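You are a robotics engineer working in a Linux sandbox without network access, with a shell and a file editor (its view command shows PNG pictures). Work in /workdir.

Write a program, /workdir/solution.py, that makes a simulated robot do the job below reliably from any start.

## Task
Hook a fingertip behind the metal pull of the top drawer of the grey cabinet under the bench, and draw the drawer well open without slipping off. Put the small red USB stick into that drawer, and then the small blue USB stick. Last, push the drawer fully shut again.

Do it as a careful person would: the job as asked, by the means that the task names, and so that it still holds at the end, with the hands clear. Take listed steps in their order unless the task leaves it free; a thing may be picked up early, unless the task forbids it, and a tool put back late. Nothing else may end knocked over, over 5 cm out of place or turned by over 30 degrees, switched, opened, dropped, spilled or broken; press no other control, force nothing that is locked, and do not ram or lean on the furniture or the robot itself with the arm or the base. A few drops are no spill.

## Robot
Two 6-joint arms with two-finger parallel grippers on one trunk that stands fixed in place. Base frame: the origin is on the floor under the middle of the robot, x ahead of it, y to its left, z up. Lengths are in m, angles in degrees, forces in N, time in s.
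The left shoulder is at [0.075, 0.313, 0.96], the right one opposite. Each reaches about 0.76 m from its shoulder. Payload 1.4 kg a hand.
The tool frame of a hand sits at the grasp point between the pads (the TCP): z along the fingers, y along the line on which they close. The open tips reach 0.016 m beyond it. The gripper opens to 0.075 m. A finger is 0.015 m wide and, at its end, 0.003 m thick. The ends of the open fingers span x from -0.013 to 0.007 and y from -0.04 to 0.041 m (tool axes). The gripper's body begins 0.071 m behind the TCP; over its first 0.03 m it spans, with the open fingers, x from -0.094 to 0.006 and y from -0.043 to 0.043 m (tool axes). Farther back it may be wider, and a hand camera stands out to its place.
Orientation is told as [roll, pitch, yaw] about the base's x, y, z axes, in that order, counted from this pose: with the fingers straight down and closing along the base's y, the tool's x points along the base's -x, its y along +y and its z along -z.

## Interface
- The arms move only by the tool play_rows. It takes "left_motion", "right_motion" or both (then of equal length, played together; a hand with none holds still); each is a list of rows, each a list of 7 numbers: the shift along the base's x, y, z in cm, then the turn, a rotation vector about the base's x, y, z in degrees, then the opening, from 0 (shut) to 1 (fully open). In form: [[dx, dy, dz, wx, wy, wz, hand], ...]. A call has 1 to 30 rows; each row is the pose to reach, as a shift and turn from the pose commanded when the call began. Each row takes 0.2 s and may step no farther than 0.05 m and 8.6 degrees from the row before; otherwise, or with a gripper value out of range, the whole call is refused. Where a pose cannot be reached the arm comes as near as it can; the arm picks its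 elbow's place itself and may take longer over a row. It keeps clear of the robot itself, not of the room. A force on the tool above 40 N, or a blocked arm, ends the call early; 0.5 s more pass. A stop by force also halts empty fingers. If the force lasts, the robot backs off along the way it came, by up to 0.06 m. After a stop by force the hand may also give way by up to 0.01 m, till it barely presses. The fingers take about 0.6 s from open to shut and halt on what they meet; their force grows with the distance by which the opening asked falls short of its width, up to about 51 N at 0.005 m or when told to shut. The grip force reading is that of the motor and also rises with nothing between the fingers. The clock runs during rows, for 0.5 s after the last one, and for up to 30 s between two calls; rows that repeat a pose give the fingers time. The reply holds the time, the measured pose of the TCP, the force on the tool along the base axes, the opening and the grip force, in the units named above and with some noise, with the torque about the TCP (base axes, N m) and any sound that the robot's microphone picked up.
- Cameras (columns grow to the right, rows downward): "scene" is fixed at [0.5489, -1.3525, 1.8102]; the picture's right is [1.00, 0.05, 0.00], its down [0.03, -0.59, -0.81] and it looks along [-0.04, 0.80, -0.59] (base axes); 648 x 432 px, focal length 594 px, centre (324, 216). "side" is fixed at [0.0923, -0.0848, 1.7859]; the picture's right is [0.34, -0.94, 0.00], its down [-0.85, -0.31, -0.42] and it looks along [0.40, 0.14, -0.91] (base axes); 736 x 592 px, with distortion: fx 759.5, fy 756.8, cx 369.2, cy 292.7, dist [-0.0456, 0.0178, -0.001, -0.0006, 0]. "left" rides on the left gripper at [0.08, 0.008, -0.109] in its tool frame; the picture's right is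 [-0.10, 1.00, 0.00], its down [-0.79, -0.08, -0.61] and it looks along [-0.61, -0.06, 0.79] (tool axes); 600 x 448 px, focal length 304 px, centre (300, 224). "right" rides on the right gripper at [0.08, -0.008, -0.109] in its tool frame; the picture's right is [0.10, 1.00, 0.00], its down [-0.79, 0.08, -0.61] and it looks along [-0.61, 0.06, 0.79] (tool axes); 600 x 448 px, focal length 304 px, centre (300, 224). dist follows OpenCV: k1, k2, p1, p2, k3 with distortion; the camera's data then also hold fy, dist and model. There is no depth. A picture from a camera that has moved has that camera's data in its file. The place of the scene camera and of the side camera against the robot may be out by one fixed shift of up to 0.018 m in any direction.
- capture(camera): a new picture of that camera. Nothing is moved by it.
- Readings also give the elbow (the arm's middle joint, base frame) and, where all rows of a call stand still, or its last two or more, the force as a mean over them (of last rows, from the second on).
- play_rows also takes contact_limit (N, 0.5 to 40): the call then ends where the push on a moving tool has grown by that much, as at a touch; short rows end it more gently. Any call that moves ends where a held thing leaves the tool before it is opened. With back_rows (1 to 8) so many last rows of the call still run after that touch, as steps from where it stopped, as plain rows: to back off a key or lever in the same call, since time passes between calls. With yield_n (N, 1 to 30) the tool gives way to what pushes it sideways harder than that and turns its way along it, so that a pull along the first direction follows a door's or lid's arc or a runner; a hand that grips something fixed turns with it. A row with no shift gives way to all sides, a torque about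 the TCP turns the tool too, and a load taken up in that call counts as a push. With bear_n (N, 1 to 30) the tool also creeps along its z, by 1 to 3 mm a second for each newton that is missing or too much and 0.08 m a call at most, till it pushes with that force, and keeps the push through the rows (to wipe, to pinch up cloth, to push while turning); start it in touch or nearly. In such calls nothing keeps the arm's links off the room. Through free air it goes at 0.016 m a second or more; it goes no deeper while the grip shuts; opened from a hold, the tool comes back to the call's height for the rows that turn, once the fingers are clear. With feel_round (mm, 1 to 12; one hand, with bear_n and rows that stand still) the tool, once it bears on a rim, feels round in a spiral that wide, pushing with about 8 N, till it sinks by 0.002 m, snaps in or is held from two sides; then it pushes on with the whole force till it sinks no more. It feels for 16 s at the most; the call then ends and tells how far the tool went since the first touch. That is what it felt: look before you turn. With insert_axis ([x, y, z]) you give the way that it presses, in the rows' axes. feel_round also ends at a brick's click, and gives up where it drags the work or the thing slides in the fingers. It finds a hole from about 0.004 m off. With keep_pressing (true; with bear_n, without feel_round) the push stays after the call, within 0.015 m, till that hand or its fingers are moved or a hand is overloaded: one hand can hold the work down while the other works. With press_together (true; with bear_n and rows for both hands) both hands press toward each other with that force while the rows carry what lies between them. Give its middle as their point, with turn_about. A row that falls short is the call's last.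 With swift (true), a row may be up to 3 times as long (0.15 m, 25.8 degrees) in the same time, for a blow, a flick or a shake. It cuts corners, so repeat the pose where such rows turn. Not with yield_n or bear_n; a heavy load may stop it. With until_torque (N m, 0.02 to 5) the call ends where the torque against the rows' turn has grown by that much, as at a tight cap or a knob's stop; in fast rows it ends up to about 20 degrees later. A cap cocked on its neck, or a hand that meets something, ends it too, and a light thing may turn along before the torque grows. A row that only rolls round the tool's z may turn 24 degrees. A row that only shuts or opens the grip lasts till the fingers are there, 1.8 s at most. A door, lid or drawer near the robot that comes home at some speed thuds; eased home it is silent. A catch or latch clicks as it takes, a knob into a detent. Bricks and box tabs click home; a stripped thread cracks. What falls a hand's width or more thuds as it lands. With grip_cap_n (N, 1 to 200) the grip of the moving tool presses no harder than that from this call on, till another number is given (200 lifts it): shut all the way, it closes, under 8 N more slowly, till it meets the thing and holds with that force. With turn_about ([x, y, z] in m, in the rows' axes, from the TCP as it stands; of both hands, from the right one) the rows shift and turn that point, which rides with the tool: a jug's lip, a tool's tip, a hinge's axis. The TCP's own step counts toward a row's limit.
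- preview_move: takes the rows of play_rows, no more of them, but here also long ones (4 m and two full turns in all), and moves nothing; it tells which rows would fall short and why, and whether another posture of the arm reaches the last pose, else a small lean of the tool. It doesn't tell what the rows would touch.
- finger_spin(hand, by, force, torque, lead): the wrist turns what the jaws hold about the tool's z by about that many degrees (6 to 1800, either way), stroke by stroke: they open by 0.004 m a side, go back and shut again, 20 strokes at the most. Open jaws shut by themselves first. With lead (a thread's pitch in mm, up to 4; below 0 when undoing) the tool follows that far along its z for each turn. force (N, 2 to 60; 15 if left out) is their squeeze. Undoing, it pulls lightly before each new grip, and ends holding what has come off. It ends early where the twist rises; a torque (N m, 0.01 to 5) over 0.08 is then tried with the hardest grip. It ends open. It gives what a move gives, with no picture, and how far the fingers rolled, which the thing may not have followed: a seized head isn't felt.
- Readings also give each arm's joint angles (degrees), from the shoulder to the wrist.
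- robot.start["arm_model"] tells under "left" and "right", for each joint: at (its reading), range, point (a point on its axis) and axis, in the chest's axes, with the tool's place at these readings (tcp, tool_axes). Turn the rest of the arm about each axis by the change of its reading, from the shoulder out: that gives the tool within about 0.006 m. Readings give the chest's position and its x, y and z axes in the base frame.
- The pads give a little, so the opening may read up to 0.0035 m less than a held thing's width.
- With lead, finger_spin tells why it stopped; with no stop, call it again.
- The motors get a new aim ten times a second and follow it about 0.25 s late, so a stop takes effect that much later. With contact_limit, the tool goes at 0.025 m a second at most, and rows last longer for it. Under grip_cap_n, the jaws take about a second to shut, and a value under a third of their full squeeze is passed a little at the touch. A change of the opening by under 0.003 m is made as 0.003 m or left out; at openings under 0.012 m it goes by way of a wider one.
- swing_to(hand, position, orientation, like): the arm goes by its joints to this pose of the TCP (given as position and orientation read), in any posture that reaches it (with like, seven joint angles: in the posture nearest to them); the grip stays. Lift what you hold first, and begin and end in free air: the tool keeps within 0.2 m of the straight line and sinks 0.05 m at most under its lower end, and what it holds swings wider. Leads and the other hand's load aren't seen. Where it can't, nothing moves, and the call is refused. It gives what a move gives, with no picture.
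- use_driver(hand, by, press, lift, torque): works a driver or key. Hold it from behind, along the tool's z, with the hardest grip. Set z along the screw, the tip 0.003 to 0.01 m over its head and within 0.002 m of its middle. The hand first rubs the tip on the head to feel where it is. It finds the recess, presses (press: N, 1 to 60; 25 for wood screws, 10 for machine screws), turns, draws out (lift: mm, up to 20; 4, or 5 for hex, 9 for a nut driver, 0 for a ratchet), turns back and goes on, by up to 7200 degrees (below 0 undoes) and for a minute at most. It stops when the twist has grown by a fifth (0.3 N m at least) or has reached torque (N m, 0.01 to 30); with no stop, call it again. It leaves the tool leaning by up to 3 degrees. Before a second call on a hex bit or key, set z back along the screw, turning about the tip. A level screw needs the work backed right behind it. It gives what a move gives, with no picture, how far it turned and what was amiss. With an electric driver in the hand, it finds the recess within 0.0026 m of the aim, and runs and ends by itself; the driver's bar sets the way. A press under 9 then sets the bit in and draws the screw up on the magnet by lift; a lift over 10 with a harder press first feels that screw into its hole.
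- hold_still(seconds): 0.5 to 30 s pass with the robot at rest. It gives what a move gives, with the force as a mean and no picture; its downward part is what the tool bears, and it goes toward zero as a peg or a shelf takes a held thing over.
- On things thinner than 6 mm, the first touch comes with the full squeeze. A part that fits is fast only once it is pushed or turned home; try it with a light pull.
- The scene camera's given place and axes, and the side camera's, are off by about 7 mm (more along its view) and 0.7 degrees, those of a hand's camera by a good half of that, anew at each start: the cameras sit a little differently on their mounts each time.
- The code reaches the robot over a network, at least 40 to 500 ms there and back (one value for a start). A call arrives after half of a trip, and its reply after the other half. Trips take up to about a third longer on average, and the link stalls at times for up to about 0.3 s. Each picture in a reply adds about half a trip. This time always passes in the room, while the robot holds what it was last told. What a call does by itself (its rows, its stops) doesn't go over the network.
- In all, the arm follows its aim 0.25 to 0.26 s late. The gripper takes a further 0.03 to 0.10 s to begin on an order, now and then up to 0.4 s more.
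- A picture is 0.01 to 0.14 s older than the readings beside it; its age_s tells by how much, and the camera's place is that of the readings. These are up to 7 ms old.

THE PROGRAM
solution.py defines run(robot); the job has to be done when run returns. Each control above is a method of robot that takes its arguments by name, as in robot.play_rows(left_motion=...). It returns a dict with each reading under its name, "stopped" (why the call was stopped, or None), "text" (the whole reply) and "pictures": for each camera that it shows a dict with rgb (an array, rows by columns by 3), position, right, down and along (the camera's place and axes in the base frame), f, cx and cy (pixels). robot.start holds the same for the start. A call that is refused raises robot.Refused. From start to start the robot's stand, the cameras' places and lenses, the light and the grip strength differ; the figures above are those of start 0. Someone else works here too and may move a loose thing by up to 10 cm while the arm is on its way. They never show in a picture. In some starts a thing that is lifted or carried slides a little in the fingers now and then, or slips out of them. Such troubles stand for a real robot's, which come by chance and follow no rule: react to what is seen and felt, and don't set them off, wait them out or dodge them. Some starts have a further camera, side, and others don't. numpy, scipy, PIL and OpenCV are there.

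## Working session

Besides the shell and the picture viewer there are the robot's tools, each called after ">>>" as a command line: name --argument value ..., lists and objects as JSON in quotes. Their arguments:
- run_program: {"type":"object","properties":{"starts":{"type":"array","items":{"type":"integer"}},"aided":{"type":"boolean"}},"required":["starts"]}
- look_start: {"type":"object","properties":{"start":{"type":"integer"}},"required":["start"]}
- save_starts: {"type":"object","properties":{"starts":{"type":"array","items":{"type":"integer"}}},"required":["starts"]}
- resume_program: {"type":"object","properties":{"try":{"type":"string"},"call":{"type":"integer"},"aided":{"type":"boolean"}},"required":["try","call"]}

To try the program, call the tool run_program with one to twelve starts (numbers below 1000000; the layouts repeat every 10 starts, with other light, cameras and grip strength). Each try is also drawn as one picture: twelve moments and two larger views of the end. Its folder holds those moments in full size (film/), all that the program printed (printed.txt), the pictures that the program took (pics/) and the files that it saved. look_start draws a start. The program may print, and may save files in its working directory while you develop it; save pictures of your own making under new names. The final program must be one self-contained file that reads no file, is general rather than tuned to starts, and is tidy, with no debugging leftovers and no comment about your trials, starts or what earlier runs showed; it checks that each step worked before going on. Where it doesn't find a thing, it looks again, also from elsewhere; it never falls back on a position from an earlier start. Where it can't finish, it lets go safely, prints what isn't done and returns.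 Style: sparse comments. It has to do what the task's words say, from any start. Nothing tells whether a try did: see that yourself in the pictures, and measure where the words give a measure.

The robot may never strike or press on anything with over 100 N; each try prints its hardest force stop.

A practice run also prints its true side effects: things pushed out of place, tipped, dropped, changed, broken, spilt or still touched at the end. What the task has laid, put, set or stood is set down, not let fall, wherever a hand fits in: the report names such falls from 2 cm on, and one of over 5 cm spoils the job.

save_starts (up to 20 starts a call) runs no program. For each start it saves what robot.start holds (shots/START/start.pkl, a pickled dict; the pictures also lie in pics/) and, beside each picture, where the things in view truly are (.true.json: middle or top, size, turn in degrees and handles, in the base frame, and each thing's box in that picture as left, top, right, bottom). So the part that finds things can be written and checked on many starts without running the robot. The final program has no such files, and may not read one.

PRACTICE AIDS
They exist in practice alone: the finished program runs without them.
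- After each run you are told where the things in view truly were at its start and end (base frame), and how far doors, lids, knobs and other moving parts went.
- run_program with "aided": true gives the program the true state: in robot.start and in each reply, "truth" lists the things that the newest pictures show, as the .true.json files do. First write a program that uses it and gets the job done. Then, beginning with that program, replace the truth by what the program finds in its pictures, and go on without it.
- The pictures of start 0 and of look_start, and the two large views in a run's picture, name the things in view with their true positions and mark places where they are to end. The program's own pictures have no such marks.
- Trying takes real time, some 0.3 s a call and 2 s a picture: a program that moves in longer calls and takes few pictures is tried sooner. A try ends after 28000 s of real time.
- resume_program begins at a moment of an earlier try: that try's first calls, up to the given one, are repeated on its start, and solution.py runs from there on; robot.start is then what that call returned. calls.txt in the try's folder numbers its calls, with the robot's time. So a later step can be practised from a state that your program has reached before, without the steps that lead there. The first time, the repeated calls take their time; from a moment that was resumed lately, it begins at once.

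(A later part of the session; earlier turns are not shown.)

View /workdir/view/a.png

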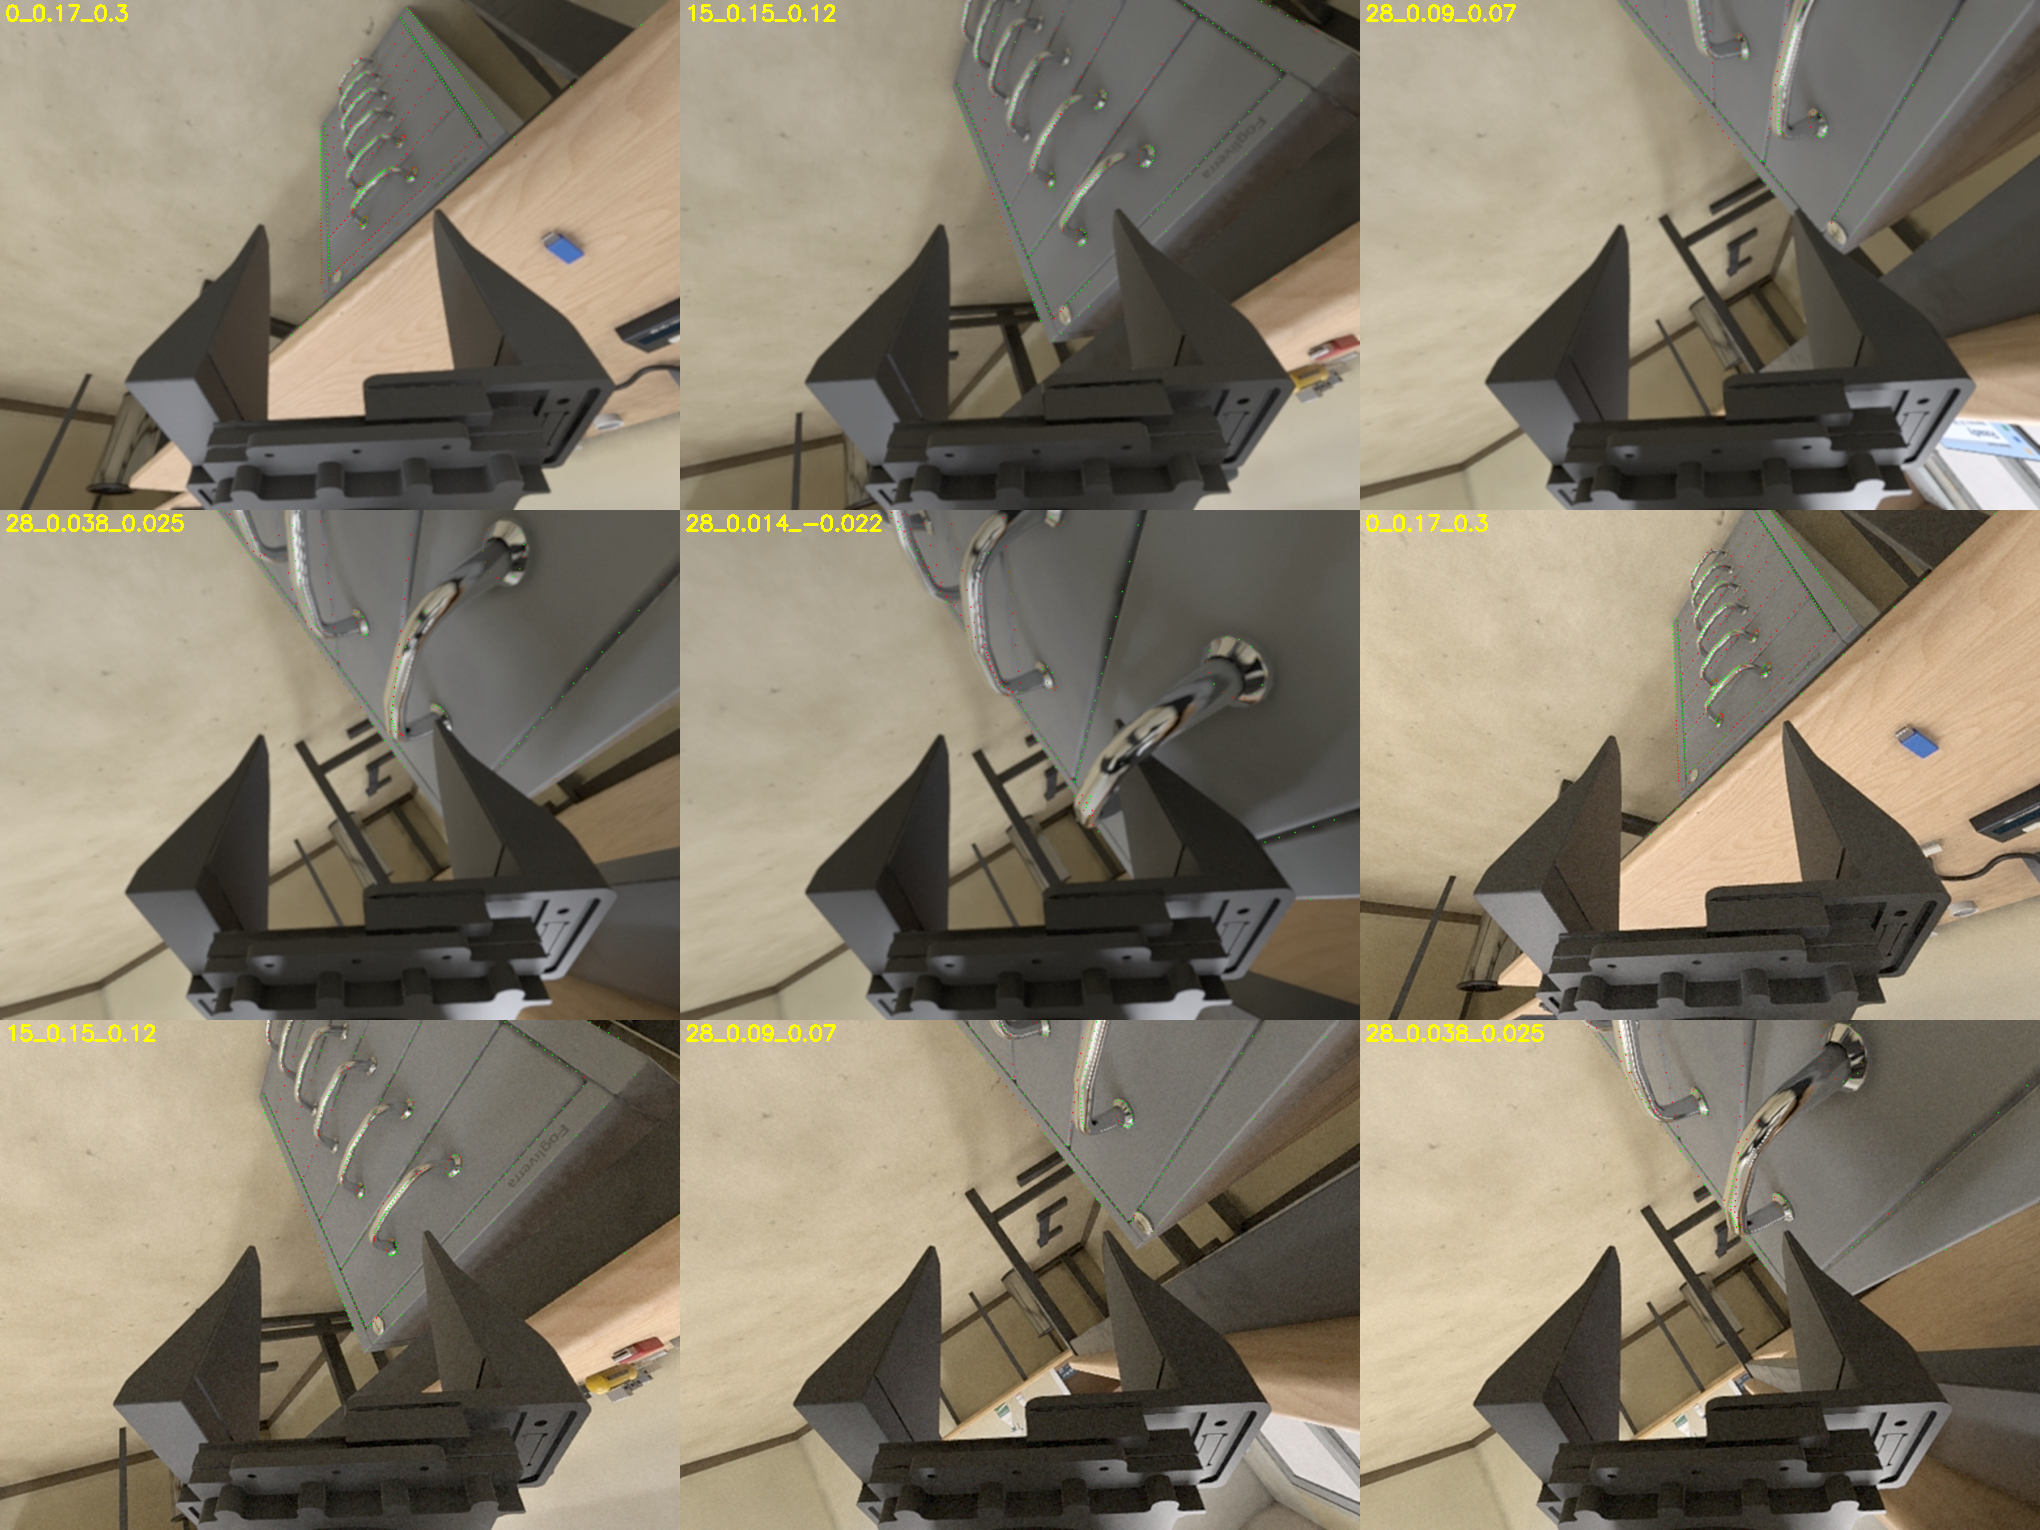

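```bash
cd /workdir && ls -la . dev view runs | head -150 && cat dev/p1.py dev/p2.py
```

```text
.:
total 40
drwxr-xr-x  8 agent agent 4096 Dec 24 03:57 .
drwxr-xr-x 22 root  root  4096 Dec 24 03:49 ..
drwxr-xr-x  2 agent agent 4096 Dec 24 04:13 dev
drwxr-xr-x  2 agent agent 4096 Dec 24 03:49 pics
drwxr-xr-x  8 agent agent 4096 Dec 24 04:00 runs
drwxr-xr-x 82 agent agent 4096 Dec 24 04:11 shots
-rw-r--r--  1 agent agent 4664 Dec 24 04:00 solution.py
drwxr-xr-x  3 agent agent 4096 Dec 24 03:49 start0
drwxr-xr-x  2 agent agent 4096 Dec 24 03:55 view

dev:
total 96
drwxr-xr-x 2 agent agent  4096 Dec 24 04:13 .
drwxr-xr-x 8 agent agent  4096 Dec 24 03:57 ..
-rw-r--r-- 1 agent agent   477 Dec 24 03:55 crop.py
-rw-r--r-- 1 agent agent  2489 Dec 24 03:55 geo.py
-rw-r--r-- 1 agent agent   272 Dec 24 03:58 logv.py
-rw-r--r-- 1 agent agent  1426 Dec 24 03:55 m1.py
-rw-r--r-- 1 agent agent  1210 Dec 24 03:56 m2.py
-rw-r--r-- 1 agent agent   981 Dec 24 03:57 m3.py
-rw-r--r-- 1 agent agent   328 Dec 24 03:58 m4.py
-rw-r--r-- 1 agent agent  3080 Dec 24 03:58 m5.py
-rw-r--r-- 1 agent agent  2492 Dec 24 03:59 m6.py
-rw-r--r-- 1 agent agent   492 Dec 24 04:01 m7.py
-rw-r--r-- 1 agent agent  1377 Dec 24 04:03 m8.py
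-rw-r--r-- 1 agent agent   705 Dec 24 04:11 m9.py
-rw-r--r-- 1 agent agent  1001 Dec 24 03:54 mont.py
-rw-r--r-- 1 agent agent  2463 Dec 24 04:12 p1.py
-rw-r--r-- 1 agent agent 10865 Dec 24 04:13 p2.py
-rw-r--r-- 1 agent agent  1162 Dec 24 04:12 t1.py
-rw-r--r-- 1 agent agent  1093 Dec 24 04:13 t2.py
-rw-r--r-- 1 agent agent   909 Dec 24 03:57 x1.py
-rw-r--r-- 1 agent agent  1323 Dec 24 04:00 x2.py
-rw-r--r-- 1 agent agent  3341 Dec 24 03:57 xlib.py

runs:
total 32
drwxr-xr-x 8 agent agent 4096 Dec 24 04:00 .
drwxr-xr-x 8 agent agent 4096 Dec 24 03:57 ..
drwxr-xr-x 4 agent agent 4096 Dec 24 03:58 002_start0
drwxr-xr-x 4 agent agent 4096 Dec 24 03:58 002_start5
drwxr-xr-x 4 agent agent 4096 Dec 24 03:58 002_start7
drwxr-xr-x 4 agent agent 4096 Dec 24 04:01 003_start0
drwxr-xr-x 4 agent agent 4096 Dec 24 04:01 003_start5
drwxr-xr-x 4 agent agent 4096 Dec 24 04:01 003_start7

view:
total 14808
drwxr-xr-x 2 agent agent    4096 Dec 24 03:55 .
drwxr-xr-x 8 agent agent    4096 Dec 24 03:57 ..
-rw-r--r-- 1 agent agent 3986958 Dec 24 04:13 a.png
-rw-r--r-- 1 agent agent 3620268 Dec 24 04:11 b.png
-rw-r--r-- 1 agent agent 1717525 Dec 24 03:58 c.png
-rw-r--r-- 1 agent agent 3014069 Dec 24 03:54 scene_m.png
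-rw-r--r-- 1 agent agent 2806540 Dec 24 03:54 side_m.png
"""Open the cabinet's top drawer with a hooked fingertip, put the red and then the blue USB stick in, and shut it."""
import itertools

import cv2
import numpy as np
from scipy import ndimage
from scipy.spatial.transform import Rotation

X, Y, Z = np.eye(3)
DOWNWARD = np.diag([-1.0, 1.0, -1.0])
RNG = np.random.default_rng(0)

# Furniture dimensions in the cabinet frame: origin on the floor under the middle of the front,
# x out of the front, y to the right, z up.
PULL_Z, PULL_OUT, PULL_RADIUS = 0.552, 0.04, 0.005
BOW = [(0.0, 0.055), (0.018, 0.052), (0.029, 0.048), (0.036, 0.037), (0.04, 0.015)]
BOW = BOW + [(x, -y) for x, y in BOW[::-1]]
DRAWERS, PITCH, FRONT_TOP, FRONT_HALF, FRONT_THICK = 6, 0.096, 0.5986, 0.156, 0.018
CASE_HALF, CASE_TOP = 0.1795, 0.62
TRAY_HALF, TRAY_FLOOR, TRAY_RIM = 0.14, 0.516, 0.58
BENCH_OUT, BENCH_UNDER, BENCH_TOP, BENCH_END = 0.05, 0.71, 0.74, -0.32
APRON_OUT, APRON_UNDER = 0.03, 0.665
STICK = np.array([0.041, 0.018, 0.009])

# Gripper dimensions in the tool frame.
FULL_GAP, TIP = 0.075, 0.016


class Trouble(Exception):
    pass


def unit(v):
    return v / np.maximum(np.linalg.norm(v, axis=-1, keepdims=True), 1e-12)


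def turn(axis, degrees):
    return Rotation.from_rotvec(np.multiply.outer(degrees, axis), degrees=True).as_matrix()


def turn_between(a, b):
    return Rotation.from_matrix(b @ np.swapaxes(a, -1, -2)).as_rotvec(degrees=True)


def polyline(corners, step):
    corners = np.asarray(corners, float)
    run = np.r_[0, np.cumsum(np.linalg.norm(np.diff(corners, axis=0), axis=1))]
    at = np.linspace(0, run[-1], int(run[-1] / step) + 2)
    return np.stack([np.interp(at, run, c) for c in corners.T], axis=1)


def grid(*values):
    return np.array(list(itertools.product(*values)), float).T


class Frame:
    def __init__(self, origin, axes):
        self.origin, self.axes = np.asarray(origin, float), np.asarray(axes, float)

    def out(self, local):
        return np.asarray(local) @ self.axes.T + self.origin

    def into(self, points):
        return (np.asarray(points) - self.origin) @ self.axes

    def moved(self, shift, rotvec=(0, 0, 0), pivot=0.0):
        rot = Rotation.from_rotvec(rotvec, degrees=True).as_matrix()
        return Frame(rot @ (self.origin - pivot) + pivot + shift, rot @ self.axes)

    def levelled(self, anchor):
        axes = turn(Z, np.degrees(np.arctan2(-self.axes[0, 1], self.axes[1, 1])))
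        return Frame(self.out(anchor) - axes @ anchor, axes)


# ---------------------------------------------------------------- seeing

EDGE, RISE, SEAM, BAR = range(4)
PRIOR = 1.4


class View:
    """A picture with its camera; `shut_off` marks the pixels that the gripper covers."""

    def __init__(self, picture, shift=0.0):
        self.rgb = np.asarray(picture["rgb"]).astype(np.float32)
        self.grey = np.log(self.rgb.mean(axis=2) + 10)
        self.camera = Frame(np.asarray(picture["position"]) + shift,
                            np.array([picture["right"], picture["down"], picture["along"]]).T)
        self.focal = np.array([picture["f"], picture.get("fy", picture["f"])])
        self.centre = np.array([picture["cx"], picture["cy"]])
        self.dist = np.asarray(picture.get("dist", np.zeros(5)), float)
        self.shut_off = np.zeros(self.grey.shape, np.float32)

    def project(self, points):
        local = self.camera.into(points)
        flat = np.clip(local[..., :2] / np.maximum(local[..., 2:], 1e-3), -3, 3)
        r2 = (flat ** 2).sum(axis=-1, keepdims=True)
        return flat * (1 + self.dist[0] * r2 + self.dist[1] * r2 ** 2) * self.focal + self.centre

    def on_level(self, pixels, height):
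        flat = (np.asarray(pixels, float) - self.centre) / self.focal
        flat = flat / (1 + self.dist[0] * (flat ** 2).sum(axis=-1, keepdims=True))
        ray = flat @ self.camera.axes[:, :2].T + self.camera.axes[:, 2]
        return self.camera.origin + ray * (height - self.camera.origin[2]) / np.minimum(ray[..., 2:], -1e-3)

    def sees(self, pixels):
        return sample(1 - self.shut_off, pixels) > 0.99


def sample(image, pixels, border=cv2.BORDER_CONSTANT):
    pixels = np.asarray(pixels, np.float32)
    found = cv2.remap(image, pixels.reshape(-1, pixels.shape[-2], 2), None, cv2.INTER_LINEAR, borderMode=border)
    return found.reshape(pixels.shape[:-1] + image.shape[2:])


def strokes(corners, step, kind, radius=0.0, slides=0):
    """Rows of: middle (3), direction (3), kind, radius, whether it rides with the top drawer."""
    points = polyline(corners, step)
    extra = np.tile([kind, radius, slides], (len(points) - 1, 1))
    return np.c_[(points[1:] + points[:-1]) / 2, unit(np.diff(points, axis=0)), extra]


def responses(image, pixels, along, kind, width, reach):
    """How much each stroke looks like its kind at half-pixel offsets across it."""
    across = along[:, ::-1] * [-1, 1]
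    pad = 2 * int(width.max() * 1.5 + 4)
    offsets = np.arange(-2 * reach - pad, 2 * reach + pad + 1) / 2
    line = pixels[:, None] + offsets[:, None] * across[:, None]
    profile = np.mean([sample(image, line + s * along[:, None], cv2.BORDER_REPLICATE) for s in (-2.4, -1.2, 0, 1.2, 2.4)], axis=0)
    profile = ndimage.gaussian_filter1d(profile, 1.0, axis=1)
    middle = np.arange(pad, len(offsets) - pad)

    def at(offset):
        steps = np.round(2 * offset * np.ones(len(pixels))).astype(int)
        return np.take_along_axis(profile, middle + steps[:, None], axis=1)

    slope = at(1.0) - at(-1.0)
    left, right = at(-width - 2.0), at(width + 2.0)
    inner = (at(-0.6 * width) + at(0.0) + at(0.6 * width)) / 3
    kind = kind[:, None]
    value = np.select([kind == EDGE, kind == RISE, kind == SEAM],
                      [np.abs(slope) / 0.15, slope / 0.2, (np.minimum(left, right) - at(0.0)) / 0.05],
                      (inner - 0.75 * np.maximum(left, right) - 0.25 * np.minimum(left, right)) / 0.15)
    value = np.maximum(value, 0)
    return value / (1 + ndimage.maximum_filter1d(value, 13, axis=1))


def climb(table, slope, origin, tries, blurs):
    """Mean-shift each try uphill on the strokes' response tables, keeping the better half at each blur."""
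    size = table.shape[1]
    rows = np.arange(len(table)) * size
    pairs = (slope[:, None] * slope[None]).reshape(-1, len(table)).T

    def read(values, tries):
        at = np.clip(2 * (tries - origin) @ slope + (size - 1) / 2, 0, size - 1.001)
        low = at.astype(int)
        return values.ravel()[low + rows] * (low + 1 - at) + values.ravel()[low + rows + 1] * (at - low)

    def ranked(values, tries):
        return tries[np.argsort(PRIOR / 2 * (tries ** 2).sum(axis=1) - read(values, tries).sum(axis=1))]

    for blur in blurs:
        soft = ndimage.gaussian_filter1d(table, 2 * blur, axis=1) * np.hypot(1, blur)
        soft[:, [0, -1]] = 0.5 * soft.mean(axis=1, keepdims=True)
        rise = 2 * ndimage.gaussian_filter1d(table, 2 * blur, axis=1, order=1) * np.hypot(1, blur)
        tries = ranked(soft, tries)[:96]
        for _ in range(10):
            stiff = (read(soft, tries) @ pairs).reshape(len(tries), len(origin), -1) / (1 + blur ** 2) / 1.5
            step = np.linalg.solve(stiff + PRIOR * np.eye(len(origin)), (read(rise, tries) @ slope.T - PRIOR * tries)[..., None])
            tries = tries + step[..., 0]
        tries = ranked(soft, tries)[:max(8, len(tries) // 2)]
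    return tries, read(table, tries[:1])[0]


def fit_strokes(view, model, place, spread, hidden=False, image=None):
    """Find the parameters of place(params) -> (points, directions) that lay the model on the picture.

    `spread` is their prior standard deviation about zero. Returns them and the match of each stroke seen.
    """
    image = view.grey if image is None else image
    spread = np.asarray(spread, float)
    best = np.zeros(len(spread))
    tries = RNG.normal(size=(3000, len(spread))) * RNG.uniform(0.2, 1.4, size=(3000, 1))
    match = np.full(len(model), np.nan)
    for reach, blurs in ((70, (5, 3, 2)), (24, (2, 1.2)), (8, (1.2, 0.6))):
        points, directions = place(best * spread)
        pixels = view.project(points)
        along = view.project(points + 1e-3 * directions) - pixels
        scale = view.focal[0] / np.maximum(view.camera.into(points)[:, 2], 0.03)
        seen = view.sees(pixels) & (np.linalg.norm(along, axis=1) > 2e-4 * scale) & np.logical_not(hidden)
        if seen.sum() < 12:
            return best * spread, match
        pixels, along = pixels[seen], unit(along[seen])
        across = along[:, ::-1] * [-1, 1]
        slope = np.array([((view.project(place((best + d) * spread)[0][seen]) - pixels) * across).sum(axis=1) / 0.01
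                          for d in 0.01 * np.eye(len(spread))])
        table = responses(image, pixels, along, model[seen, 6], np.minimum((model[:, 7] * scale)[seen], 25), reach)
        tries, fits = climb(table, slope, best, tries, blurs)
        best = tries[0]
    match[seen] = fits
    return best * spread, match


def quality(match):
    return np.nansum(match) / (np.isfinite(match).sum() + 10)


def bow_strokes(height, step, slides=0):
    return strokes([(x, y, height) for x, y in BOW[2:-2]], step, BAR, PULL_RADIUS, slides)


def cabinet_strokes():
    parts = [strokes([(0, -CASE_HALF, CASE_TOP), (0, CASE_HALF, CASE_TOP)], 0.02, EDGE),
             strokes([(BENCH_OUT, -0.3, BENCH_UNDER), (BENCH_OUT, 0.4, BENCH_UNDER)], 0.025, EDGE)]
    for k in range(DRAWERS):
        top, step = FRONT_TOP - k * PITCH, 0.008 + 0.004 * k
        parts.append(bow_strokes(PULL_Z - k * PITCH, step / 2, k == 0))
        parts.append(strokes([(0, -FRONT_HALF, top), (0, FRONT_HALF, top)], step, SEAM, 0.001))
        for side in (-1, 1):
            parts.append(strokes([(0, side * FRONT_HALF, top), (0, side * FRONT_HALF, top - PITCH)], step, SEAM, 0.0007))
            parts.append(strokes([(0, side * CASE_HALF, top), (0, side * CASE_HALF, top - PITCH)], step, EDGE))
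            if k < 2:
                ring = np.linspace(0, 2 * np.pi, 13)
                rose = np.c_[0 * ring, side * 0.0555 + 0.0095 * np.cos(ring), PULL_Z - k * PITCH + 0.0095 * np.sin(ring)]
                parts.append(strokes(rose, step / 2, EDGE, 0, k == 0))
    return np.concatenate(parts)


def behind_bench(eye, points):
    hidden = np.zeros(len(points), bool)
    for out, under in ((BENCH_OUT, BENCH_UNDER), (APRON_OUT, APRON_UNDER)):
        if eye[2] > under:
            share = (under - points[:, 2]) / np.maximum(eye[2] - points[:, 2], 1e-6)
            hidden |= (points[:, 2] < under - 0.01) & (points[:, 0] + share * (eye[0] - points[:, 0]) < out)
    return hidden


def fit_cabinet(view, frame, pivot, shift, degrees, model=None):
    model = cabinet_strokes() if model is None else model

    def place(x):
        moved = frame.moved(x[:3], x[3:6], pivot)
        return moved.out(model[:, :3]), model[:, 3:6] @ moved.axes.T

    hidden = behind_bench(frame.into(view.camera.origin), model[:, :3])
    x, match = fit_strokes(view, model, place, np.r_[shift * np.ones(3), degrees * np.ones(3)], hidden)
    return frame.moved(x[:3], x[3:6], pivot), match


def cabinet_guesses(view, count=3):
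    """Places and headings at which a stack of bright bows hangs under a bench edge."""
    cell = 0.005
    ground = np.stack(np.meshgrid(np.arange(0.0, 1.1, cell), np.arange(-0.9, 0.9, cell), [0.0], indexing="ij"), -1)[:, :, 0]
    smooth = cv2.GaussianBlur(view.grey, (0, 0), 0.8)
    bright = cv2.morphologyEx(smooth, cv2.MORPH_TOPHAT, cv2.getStructuringElement(cv2.MORPH_ELLIPSE, (9, 9)))
    bright = cv2.GaussianBlur(np.minimum(bright / 0.35, 1) * (1 - view.shut_off), (0, 0), 1.0)
    bow = np.c_[polyline(BOW, 0.008), np.zeros(len(polyline(BOW, 0.008)))]
    edge = polyline([(BENCH_OUT, -0.28, 0), (BENCH_OUT, 0.28, 0)], 0.04)
    plain = np.array([(0, y, 0) for y in (-0.13, -0.11, -0.09, 0.09, 0.11, 0.13)])

    def gather(image, offsets):
        padded, (h, w) = np.pad(image, 70), image.shape
        return np.array([padded[i:i + h, j:j + w] for i, j in np.round(offsets[:, :2] / cell).astype(int) + 70])

    found = []
    for rise in np.arange(-0.03, 0.031, 0.012):
        levels = [sample(bright, view.project(ground + (PULL_Z + rise - k * PITCH / 2) * Z)) for k in range(2 * DRAWERS)]
        on, between = sum(levels[::2]), sum(levels[1::2])
        pixels = view.project(ground + (BENCH_UNDER + rise) * Z)
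        top = np.where(view.sees(pixels), sample(smooth, pixels), np.nan)
        for heading in np.arange(95, 266, 5):
            axes = turn(Z, heading)
            drop = gather(top, (edge - 0.015 * X) @ axes.T) - gather(top, (edge + 0.015 * X) @ axes.T)
            score = (gather(on - 0.5 * between, bow @ axes.T).mean(axis=0) - gather(on + between, plain @ axes.T).mean(axis=0) / 2
                     + 2 * (drop > 0.3).mean(axis=0))
            score[((view.camera.origin - ground) @ axes[:, 0] < 0.05) | (ground @ axes[:, 0] > -0.25)] = -9
            spot = np.unravel_index(np.argmax(score), score.shape)
            found.append((score[spot], Frame(ground[spot] + rise * Z, axes)))
    guesses = []
    for _, frame in sorted(found, key=lambda item: -item[0]):
        if all(np.linalg.norm(frame.origin - g.origin) > 0.05 or frame.axes[:, 0] @ g.axes[:, 0] < 0.98 for g in guesses):
            guesses.append(frame)
    return guesses[:count]
```

```bash
cd /workdir && cat dev/geo.py dev/xlib.py dev/x2.py dev/m6.py dev/logv.py dev/mont.py dev/t1.py dev/t2.py
```

```text
import numpy as np, cv2, json
from scipy.spatial.transform import Rotation as Rot
from scipy.optimize import least_squares
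from mont import *
R0=np.diag([-1.,1,-1])
def ori2R(o): return Rot.from_euler('xyz',o,degrees=True).as_matrix()@R0
def R2ori(R): return Rot.from_matrix(R@R0.T).as_euler('xyz',degrees=True)
class Cam:
    def __init__(s,p):
        s.p=np.array(p['position'],float); s.R=np.array([p['right'],p['down'],p['along']],float).T
        s.K=np.array([[p['f'],0,p['cx']],[0,p.get('fy',p['f']),p['cy']],[0,0,1.]]); s.d=np.array(p.get('dist',[0]*5),float)
        s.rgb=p.get('rgb')
    def proj(s,X):
        X=np.atleast_2d(X); c=(X-s.p)@s.R
        return cv2.projectPoints(c.reshape(-1,1,3),np.zeros(3),np.zeros(3),s.K,s.d)[0].reshape(-1,2)
    def ray(s,uv):
        uv=np.atleast_2d(np.array(uv,float))
        n=cv2.undistortPoints(uv.reshape(-1,1,2),s.K,s.d).reshape(-1,2)
        return np.c_[n,np.ones(len(n))]@s.R.T
    def onz(s,uv,z):
        r=s.ray(uv); return s.p+r*((z-s.p[2])/r[:,2])[:,None]
    def onplane(s,uv,p0,n):
        r=s.ray(uv); return s.p+r*(((p0-s.p)@n)/(r@n))[:,None]
def truth(i):
    t=json.load(open(f'/workdir/shots/{i}/pics/000_scene.true.json'))['things']
    d=[x for x in t if 'drawer' in x['name']][0]
    u=np.array(d['axis']);u/=np.linalg.norm(u)
    return np.array(d['handles'][0]),u,[np.array(x['centre']) for x in t if x['name']=='usb stick']
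class Arm:
    def __init__(s,m,chest=(0,0,.96)):
        k=[0,1,3,4,5,6]
        s.at=np.radians(np.array(m['at']))[k]; s.ax=np.array(m['axis'])[k]; s.pt=np.array(m['point'])[k]+chest
        s.rng=np.radians(np.array(m['range']))[k]; s.tcp=np.array(m['tcp'])+chest; s.Rt=np.array(m['tool_axes']).T
    def fk(s,q,full=False):
        R=np.eye(3);t=np.zeros(3);P=[];A=[]
        for a,p,d in zip(s.ax,s.pt,q-s.at):
            P.append(R@p+t);A.append(R@a)
            Ri=cv2.Rodrigues(a*d)[0]; t=R@(p-Ri@p)+t; R=R@Ri
        if full: return R@s.tcp+t,R@s.Rt,np.array(P),np.array(A)
        return R@s.tcp+t,R@s.Rt
    def ik(s,p,R,q0=None):
        q=(s.at if q0 is None else q0).copy()
        for it in range(60):
            x,Rx,P,A=s.fk(q,True)
            e=np.r_[p-x,0.2*cv2.Rodrigues(R@Rx.T)[0].ravel()]
            if np.linalg.norm(e)<1e-4: break
            J=np.r_[np.cross(A,x-P).T,0.2*A.T]
            dq=J.T@np.linalg.solve(J@J.T+1e-4*np.eye(6),e)
            q=np.clip(q+dq*min(1,0.3/max(abs(dq).max(),1e-9)),s.rng[:,0],s.rng[:,1])
        return q,np.linalg.norm(e)
import numpy as np, cv2, pickle
from scipy.spatial.transform import Rotation as Rot
np.set_printoptions(precision=4,suppress=True,linewidth=200)
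R0=np.diag([-1.,1,-1]); Z=np.array([0,0,1.])
def ori2R(o): return Rot.from_euler('xyz',o,degrees=True).as_matrix()@R0
def rv(ax,d): return Rot.from_rotvec(np.array(ax)*np.radians(d)).as_matrix()
def lg(R): return Rot.from_matrix(R).as_rotvec(degrees=True)
class Arm:
    def __init__(s,m,chest=(0,0,.96)):
        k=[0,1,3,4,5,6]
        s.at=np.radians(np.array(m['at']))[k]; s.ax=np.array(m['axis'])[k]; s.pt=np.array(m['point'])[k]+chest
        s.rng=np.radians(np.array(m['range']))[k]; s.tcp=np.array(m['tcp'])+chest; s.Rt=np.array(m['tool_axes']).T
    def fk(s,q,full=False):
        R=np.eye(3);t=np.zeros(3);P=[];A=[]
        for a,p,d in zip(s.ax,s.pt,q-s.at):
            P.append(R@p+t);A.append(R@a)
            Ri=cv2.Rodrigues(a*d)[0]; t=R@(p-Ri@p)+t; R=R@Ri
        if full: return R@s.tcp+t,R@s.Rt,np.array(P),np.array(A)
        return R@s.tcp+t,R@s.Rt
    def ik(s,p,R,q0=None):
        q=(s.at if q0 is None else q0).copy()
        for it in range(60):
            x,Rx,P,A=s.fk(q,True)
            e=np.r_[p-x,0.2*cv2.Rodrigues(R@Rx.T)[0].ravel()]
            if np.linalg.norm(e)<1e-4: break
            J=np.r_[np.cross(A,x-P).T,0.2*A.T]
            dq=J.T@np.linalg.solve(J@J.T+1e-4*np.eye(6),e)
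            q=np.clip(q+dq*min(1,0.3/max(abs(dq).max(),1e-9)),s.rng[:,0],s.rng[:,1])
        return q,np.linalg.norm(e)
def hookR(u,s,a,b,c):
    v=np.cross([0,0,1],u)*s
    z=np.array([0,0,-1.]);R=np.array([v,np.cross(z,v),z]).T
    return rv(np.cross(v,u),c)@rv(np.cross([0,0,1],u),b)@rv(np.cross([0,0,1],v),a)@R
LOG=[]
class Hand:
    def __init__(s,robot,side):
        s.r=robot;s.side=side;s.arm=Arm(robot.start['arm_model'][side]) if 'arm_model' in robot.start else None;s.read(robot.start)
        s.cp,s.cR=s.p.copy(),s.R.copy();s.g=min(1,s.gap/.075)
    def read(s,d):
        s.d=d;s.p=np.array(d[s.side+'_position']);s.R=ori2R(d[s.side+'_orientation']);s.f=np.array(d[s.side+'_wrist_force']);s.gap=d[s.side+'_finger_gap']
    def rep(s,t=''):
        print(t,s.side,'t',s.d['time'],'p',s.p,'lag',((s.p-s.cp)*1000).round(1),lg(s.R@s.cR.T).round(1),'F',s.f,'M',s.d[s.side+'_moment'],'gap',s.gap,s.d[s.side+'_finger_force'],s.d['stopped'])
    def go(s,p=None,R=None,g=None,step=.03,rstep=6,hold=2,t='',**kw):
        p=s.cp if p is None else np.array(p);R=s.cR if R is None else R
        if g is not None:s.g=g
        dp=p-s.cp;w=lg(R@s.cR.T);n=int(max(1,np.ceil(np.linalg.norm(dp)/step),np.ceil(np.linalg.norm(w)/rstep)))
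        n=min(n,30-hold)
        rows=[[*map(float,dp*100*k/n),*map(float,w*k/n),s.g] for k in range(1,n+1)];rows+=[rows[-1]]*hold
        d=s.r.play_rows(**{s.side+'_motion':rows},**kw);s.read(d);s.cp,s.cR=p.copy(),R.copy();s.rep(t)
        if d['stopped']: print(d['text']); s.cp,s.cR=s.p.copy(),s.R.copy()
        return d
def snap(robot,cam,tag):
    d=robot.capture(camera=cam);LOG.append((tag,cam,d));return d
def dump(): pickle.dump(LOG,open('log.pkl','wb'))
def gettruth(d):
    t=d['truth']; t=t['things'] if isinstance(t,dict) else t
    x=[x for x in t if 'drawer' in x['name']][0]
    u=np.array(x['axis']);u/=np.linalg.norm(u)
    return np.array(x['handles'][0]),u,[np.array(x['centre']) for x in t if x['name']=='usb stick']
def run(robot):
    h,u,st=gettruth(robot.start);v=np.cross(Z,u);o=h*[1,1,0]-u*.04
    side,s=('left',-1) if u[1]<0 else ('right',1)
    other='right' if side=='left' else 'left'
    A=Hand(robot,side);B=Hand(robot,other)
    d=B.go([.25,s*.4,.98])
    def tip(R,out,lat,up):
        sg=-np.sign(R[:,1]@u); return o+u*out+v*s*lat+Z*(up+.552)-R@[0,sg*.039,.016]
    a0=40 if h[0]>.6 else 32 if h[0]>.5 else 22
    def to(a,b,c,out,lat,up,cams=(),**kw):
        R=hookR(u,s,a,b,c);p=tip(R,out,lat,up);q,e=A.arm.ik(p,R)
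        if e>.002: print('unreach');return
        A.go(p,R,t=f'{b} {out} {up}',**kw)
        for c_ in cams:snap(robot,c_,f'{b}_{out}_{up}');LOG[-1][2]['read']=A.d
    to(10,0,40,.17,.15,.3,[side])
    to(20,15,30,.15,.08,.12,[side])
    to(a0,28,0,.09,.0,.07,[side])
    to(a0,28,0,.038,.0,.025,[side,'scene','side'],step=.01)
    to(a0,28,0,.014,.0,-.022,[side,'scene','side'],step=.005)
    for out,b in[(.025,28),(.035,27),(.045,25),(.055,22),(.07,17),(.09,10),(.12,0)]:
        to(a0,b,0,out,.0,-.024,[side],step=.005,rstep=2)
    to(a0,0,0,.2,.0,-.024,[],step=.01)
    to(a0,0,0,.35,.0,-.024,[side,'scene','side'],step=.01)
    to(a0,0,0,.33,.0,-.024,[],step=.005)
    to(a0,0,0,.33,.0,.08,[side],step=.01)
    to(10,0,0,.2,.08,.2,[side])
    to(10,0,40,.25,.15,.3,[side,'scene','side'])
    dump()
from geo import *
from m3 import hookR
np.set_printoptions(precision=3,suppress=True,linewidth=200)
def poly(ps,step=.01):
    o=[]
    for a,b in zip(ps,ps[1:]):
        a,b=np.array(a),np.array(b);o+=list(np.linspace(a,b,int(np.linalg.norm(b-a)/step)+2))
    return o
def tool(g):
    P=[]
    for s in(1,-1):
        P+=poly([(.006,s*g,-.068),(.005,s*g,.016),(-.004,s*g,.016),(-.045,s*g,-.03),(-.094,s*g,-.055),(-.094,s*g,-.068)],.004)
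        P+=poly([(.006,s*(g+.025),-.068),(.006,s*(g+.022),-.045),(.005,s*(g+.003),.016),(-.004,s*(g+.003),.016),(-.045,s*(g+.006),-.03),(-.094,s*(g+.02),-.058),(-.094,s*(g+.02),-.068),(.006,s*(g+.025),-.068)],.004)
        for z in(-.071,-.092):P+=poly([(-.094,s*.043,z),(.006,s*.043,z)])
    P=[(*p,0) for p in P]
    P+=[(-.044,0,z,.03) for z in np.arange(-.10,-.19,-.015)]+[(-.08,0,-.11,.018),(.085,0,-.112,.028),(.04,0,-.11,.015)]
    return np.array(P)
def body(arm,q,T):
    p,R,P,A=arm.fk(q,True)
    S=[np.c_[T[:,:3]@R.T+p,T[:,3]]]
    c=p+R@[-.044,0,-.166];n=P[4]-c;n/=np.linalg.norm(n)
    W=[(*(c+n*.062),.044),(*(P[3]+A[3]*.02),.04),(*(P[3]-A[3]*.02),.04)]+[(*x,.04) for x in np.linspace(P[3],P[2],6)]
    return np.vstack(S+[np.array(W)])
def boxd(X,lo,hi):
    d=np.maximum(np.array(lo)-X,X-np.array(hi));return np.linalg.norm(np.maximum(d,0),axis=1)+np.minimum(d.max(1),0)
bow=np.array(poly([(0,.055),(.018,.052),(.029,.048),(.036,.037),(.04,.015),(.04,-.015),(.036,-.037),(.029,-.048),(.018,-.052),(0,-.055)],.003));bow=np.c_[bow,np.full(len(bow),.552)]
if __name__=='__main__':
  T=tool(.0375)
  for i,side,s in[(0,'left',-1),(1,'left',-1),(2,'right',1)]:
    d=load(i);h,u,st=truth(i);v=np.cross([0,0,1],u);B=np.array([u,v,[0,0,1]]).T;o=h*[1,1,0]-u*.04
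    arm=Arm(d['arm_model'][side])
    for a in[(35,40,45,50),(25,35,45),(15,25,35)][i]:
     for b in(10,15,20,25):
      t=''
      for c in(-20,-10,0):
        R=hookR(u,s,a,b,c); sg=-np.sign(R[:,1]@u)
        t+=f' | c{c}'
        for up in(.02,-.025):
            p=o+u*(.017+max(up,0)*.3)+[0,0,.552+up]-R@[0,sg*.039,.016]
            q,e=arm.ik(p,R);S=body(arm,q,T);X=(S[:,:3]-o)@B
            bench=np.minimum(boxd(X,(-1,-.32,.71),(.05,2,.74)),boxd(X,(-1,-.3,.665),(.03,2,.71)))-S[:,3]
            cab=boxd(X,(-1,-.18,0),(0,.18,.62))-S[:,3]
            pl=(np.linalg.norm(X[:,None]-bow,axis=2).min(1)-S[:,3]-.005).min()
            t+=f' q3 {np.degrees(q[2]):3.0f} be{bench.min()*1000:3.0f} ca{cab.min()*1000:3.0f}'+(f' pl{pl*1000:3.0f}' if up<0 else '')
      print(i,a,b,t)
from geo import *
import sys
def getlog(r): return pickle.load(open(f'/workdir/runs/{r}/log.pkl','rb'))
if __name__=='__main__':
    ims=[(t+c,d['pictures'][c]['rgb']) for r in sys.argv[2:] for t,c,d in getlog(r) if c in sys.argv[1]]
    save('a.png',mont(ims,4,500,374))
import pickle,cv2,numpy as np,sys
def load(i): return pickle.load(open(f'/workdir/shots/{i}/start.pkl','rb'))
def mont(ims,cols,w=480,h=340):
    out=[]
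    for t,im in ims:
        im=cv2.resize(im,(w,h),interpolation=cv2.INTER_AREA).copy()
        cv2.putText(im,str(t),(5,20),0,0.7,(255,255,0),2)
        out.append(im)
    while len(out)%cols: out.append(np.zeros_like(out[0]))
    return np.vstack([np.hstack(out[i:i+cols]) for i in range(0,len(out),cols)])
def save(n,im): cv2.imwrite('/workdir/view/'+n,np.ascontiguousarray(im[...,::-1]))
if __name__=='__main__':
    for cam in ['scene','side']:
        save(cam+'_m.png',mont([(i,load(i)['pictures'][cam]['rgb']) for i in range(1,13)],4))
    for i in range(20):
        d=load(i); print(i,d['left_position'],d['right_position'],d['left_orientation'],d['right_orientation'],d['chest position'],{c:(p['rgb'].shape[:2],p['f'],'dist' in p) for c,p in d['pictures'].items()}, d['pictures']['scene']['position'],d['pictures']['side']['position'])
import time,sys
from geo import load,truth,save,mont,ori2R
exec(open('p1.py').read()+open('p2.py').read())
np.set_printoptions(precision=3,suppress=True,linewidth=200)
def trueframe(i):
    h,u,st=truth(i);return Frame(h*[1,1,0]-u*.04,np.array([u,np.cross(Z,u),Z]).T)
def err(T,f):
    return (T.into(f.out([.04,0,PULL_Z]))-[.04,0,PULL_Z])*1000, turn_between(T.axes,f.axes)@T.axes
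def overlay(v,pts,match,s=2):
    im=cv2.resize((255*(v.rgb/255)**.7).astype(np.uint8),None,fx=s,fy=s,interpolation=cv2.INTER_CUBIC)
    for p,m in zip(v.project(pts),match):
        if np.isfinite(m):cv2.circle(im,tuple(np.round((p+.5)*s-.5).astype(int).tolist()),1,(int(255*(1-min(1,m*2))),int(255*min(1,m*2)),0),-1)
    return im
if __name__=='__main__':
  for i in range(int(sys.argv[2]),int(sys.argv[3])):
    v=View(load(i)['pictures'][sys.argv[1]]);T=trueframe(i);t=time.time()
    G=cabinet_guesses(v);t1=time.time()-t;o=f'{i} {t1:.1f}s'
    for g in G:
        f,m=fit_cabinet(v,g,g.out([0,0,.5]),.015,np.array([1,1,4]));e=err(T,f)
        o+=f' | {e[0].round()} {e[1].round(0)} q{quality(m):.2f} n{np.isfinite(m).sum()}'
    print(o,f'{time.time()-t-t1:.1f}',flush=True)
from t1 import *
from logv import getlog
GM=np.array([(226,192),(160,262),(95,338),(150,420),(160,448),(470,448),(500,405),(530,340),(485,268),(375,178),(365,225),(388,322),(300,325),(298,355),(242,358),(240,225)])
def handview(d,side):
    v=View(d['pictures'][side]);P=GM if side=='left' else GM*[-1,1]+[600,0]
    cv2.fillPoly(v.shut_off,[P.astype(np.int32)],1);v.shut_off=cv2.dilate(v.shut_off,np.ones((15,15)));return v
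if __name__=='__main__':
  ims=[];M=cabinet_strokes()
  for r,i,side,n in[('002_start5',5,'right',5),('003_start7',7,'left',5),('003_start0',0,'left',5)]:
    T=trueframe(i)
    for t,c,d in [x for x in getlog(r) if x[1]==side][:n]:
        v=handview(d,side);tcp=v.camera.out([0,0,.136]);o=f'{r} {t:16s}'
        for k in range(3):
            g=T.moved(RNG.normal(size=3)*.005)
            f,m=fit_cabinet(v,g,tcp,.01,3);e=err(T,f);o+=f' | {e[0].round(1)} {e[1].round(1)} q{quality(m):.2f}'
        print(o,np.isfinite(m).sum(),'at tcp',((T.into(tcp)-f.into(tcp))*1000).round(1));ims.append((t,overlay(v,f.out(M[:,:3]),m)))
  save('a.png',mont(ims[5:14],3,680,510))
```

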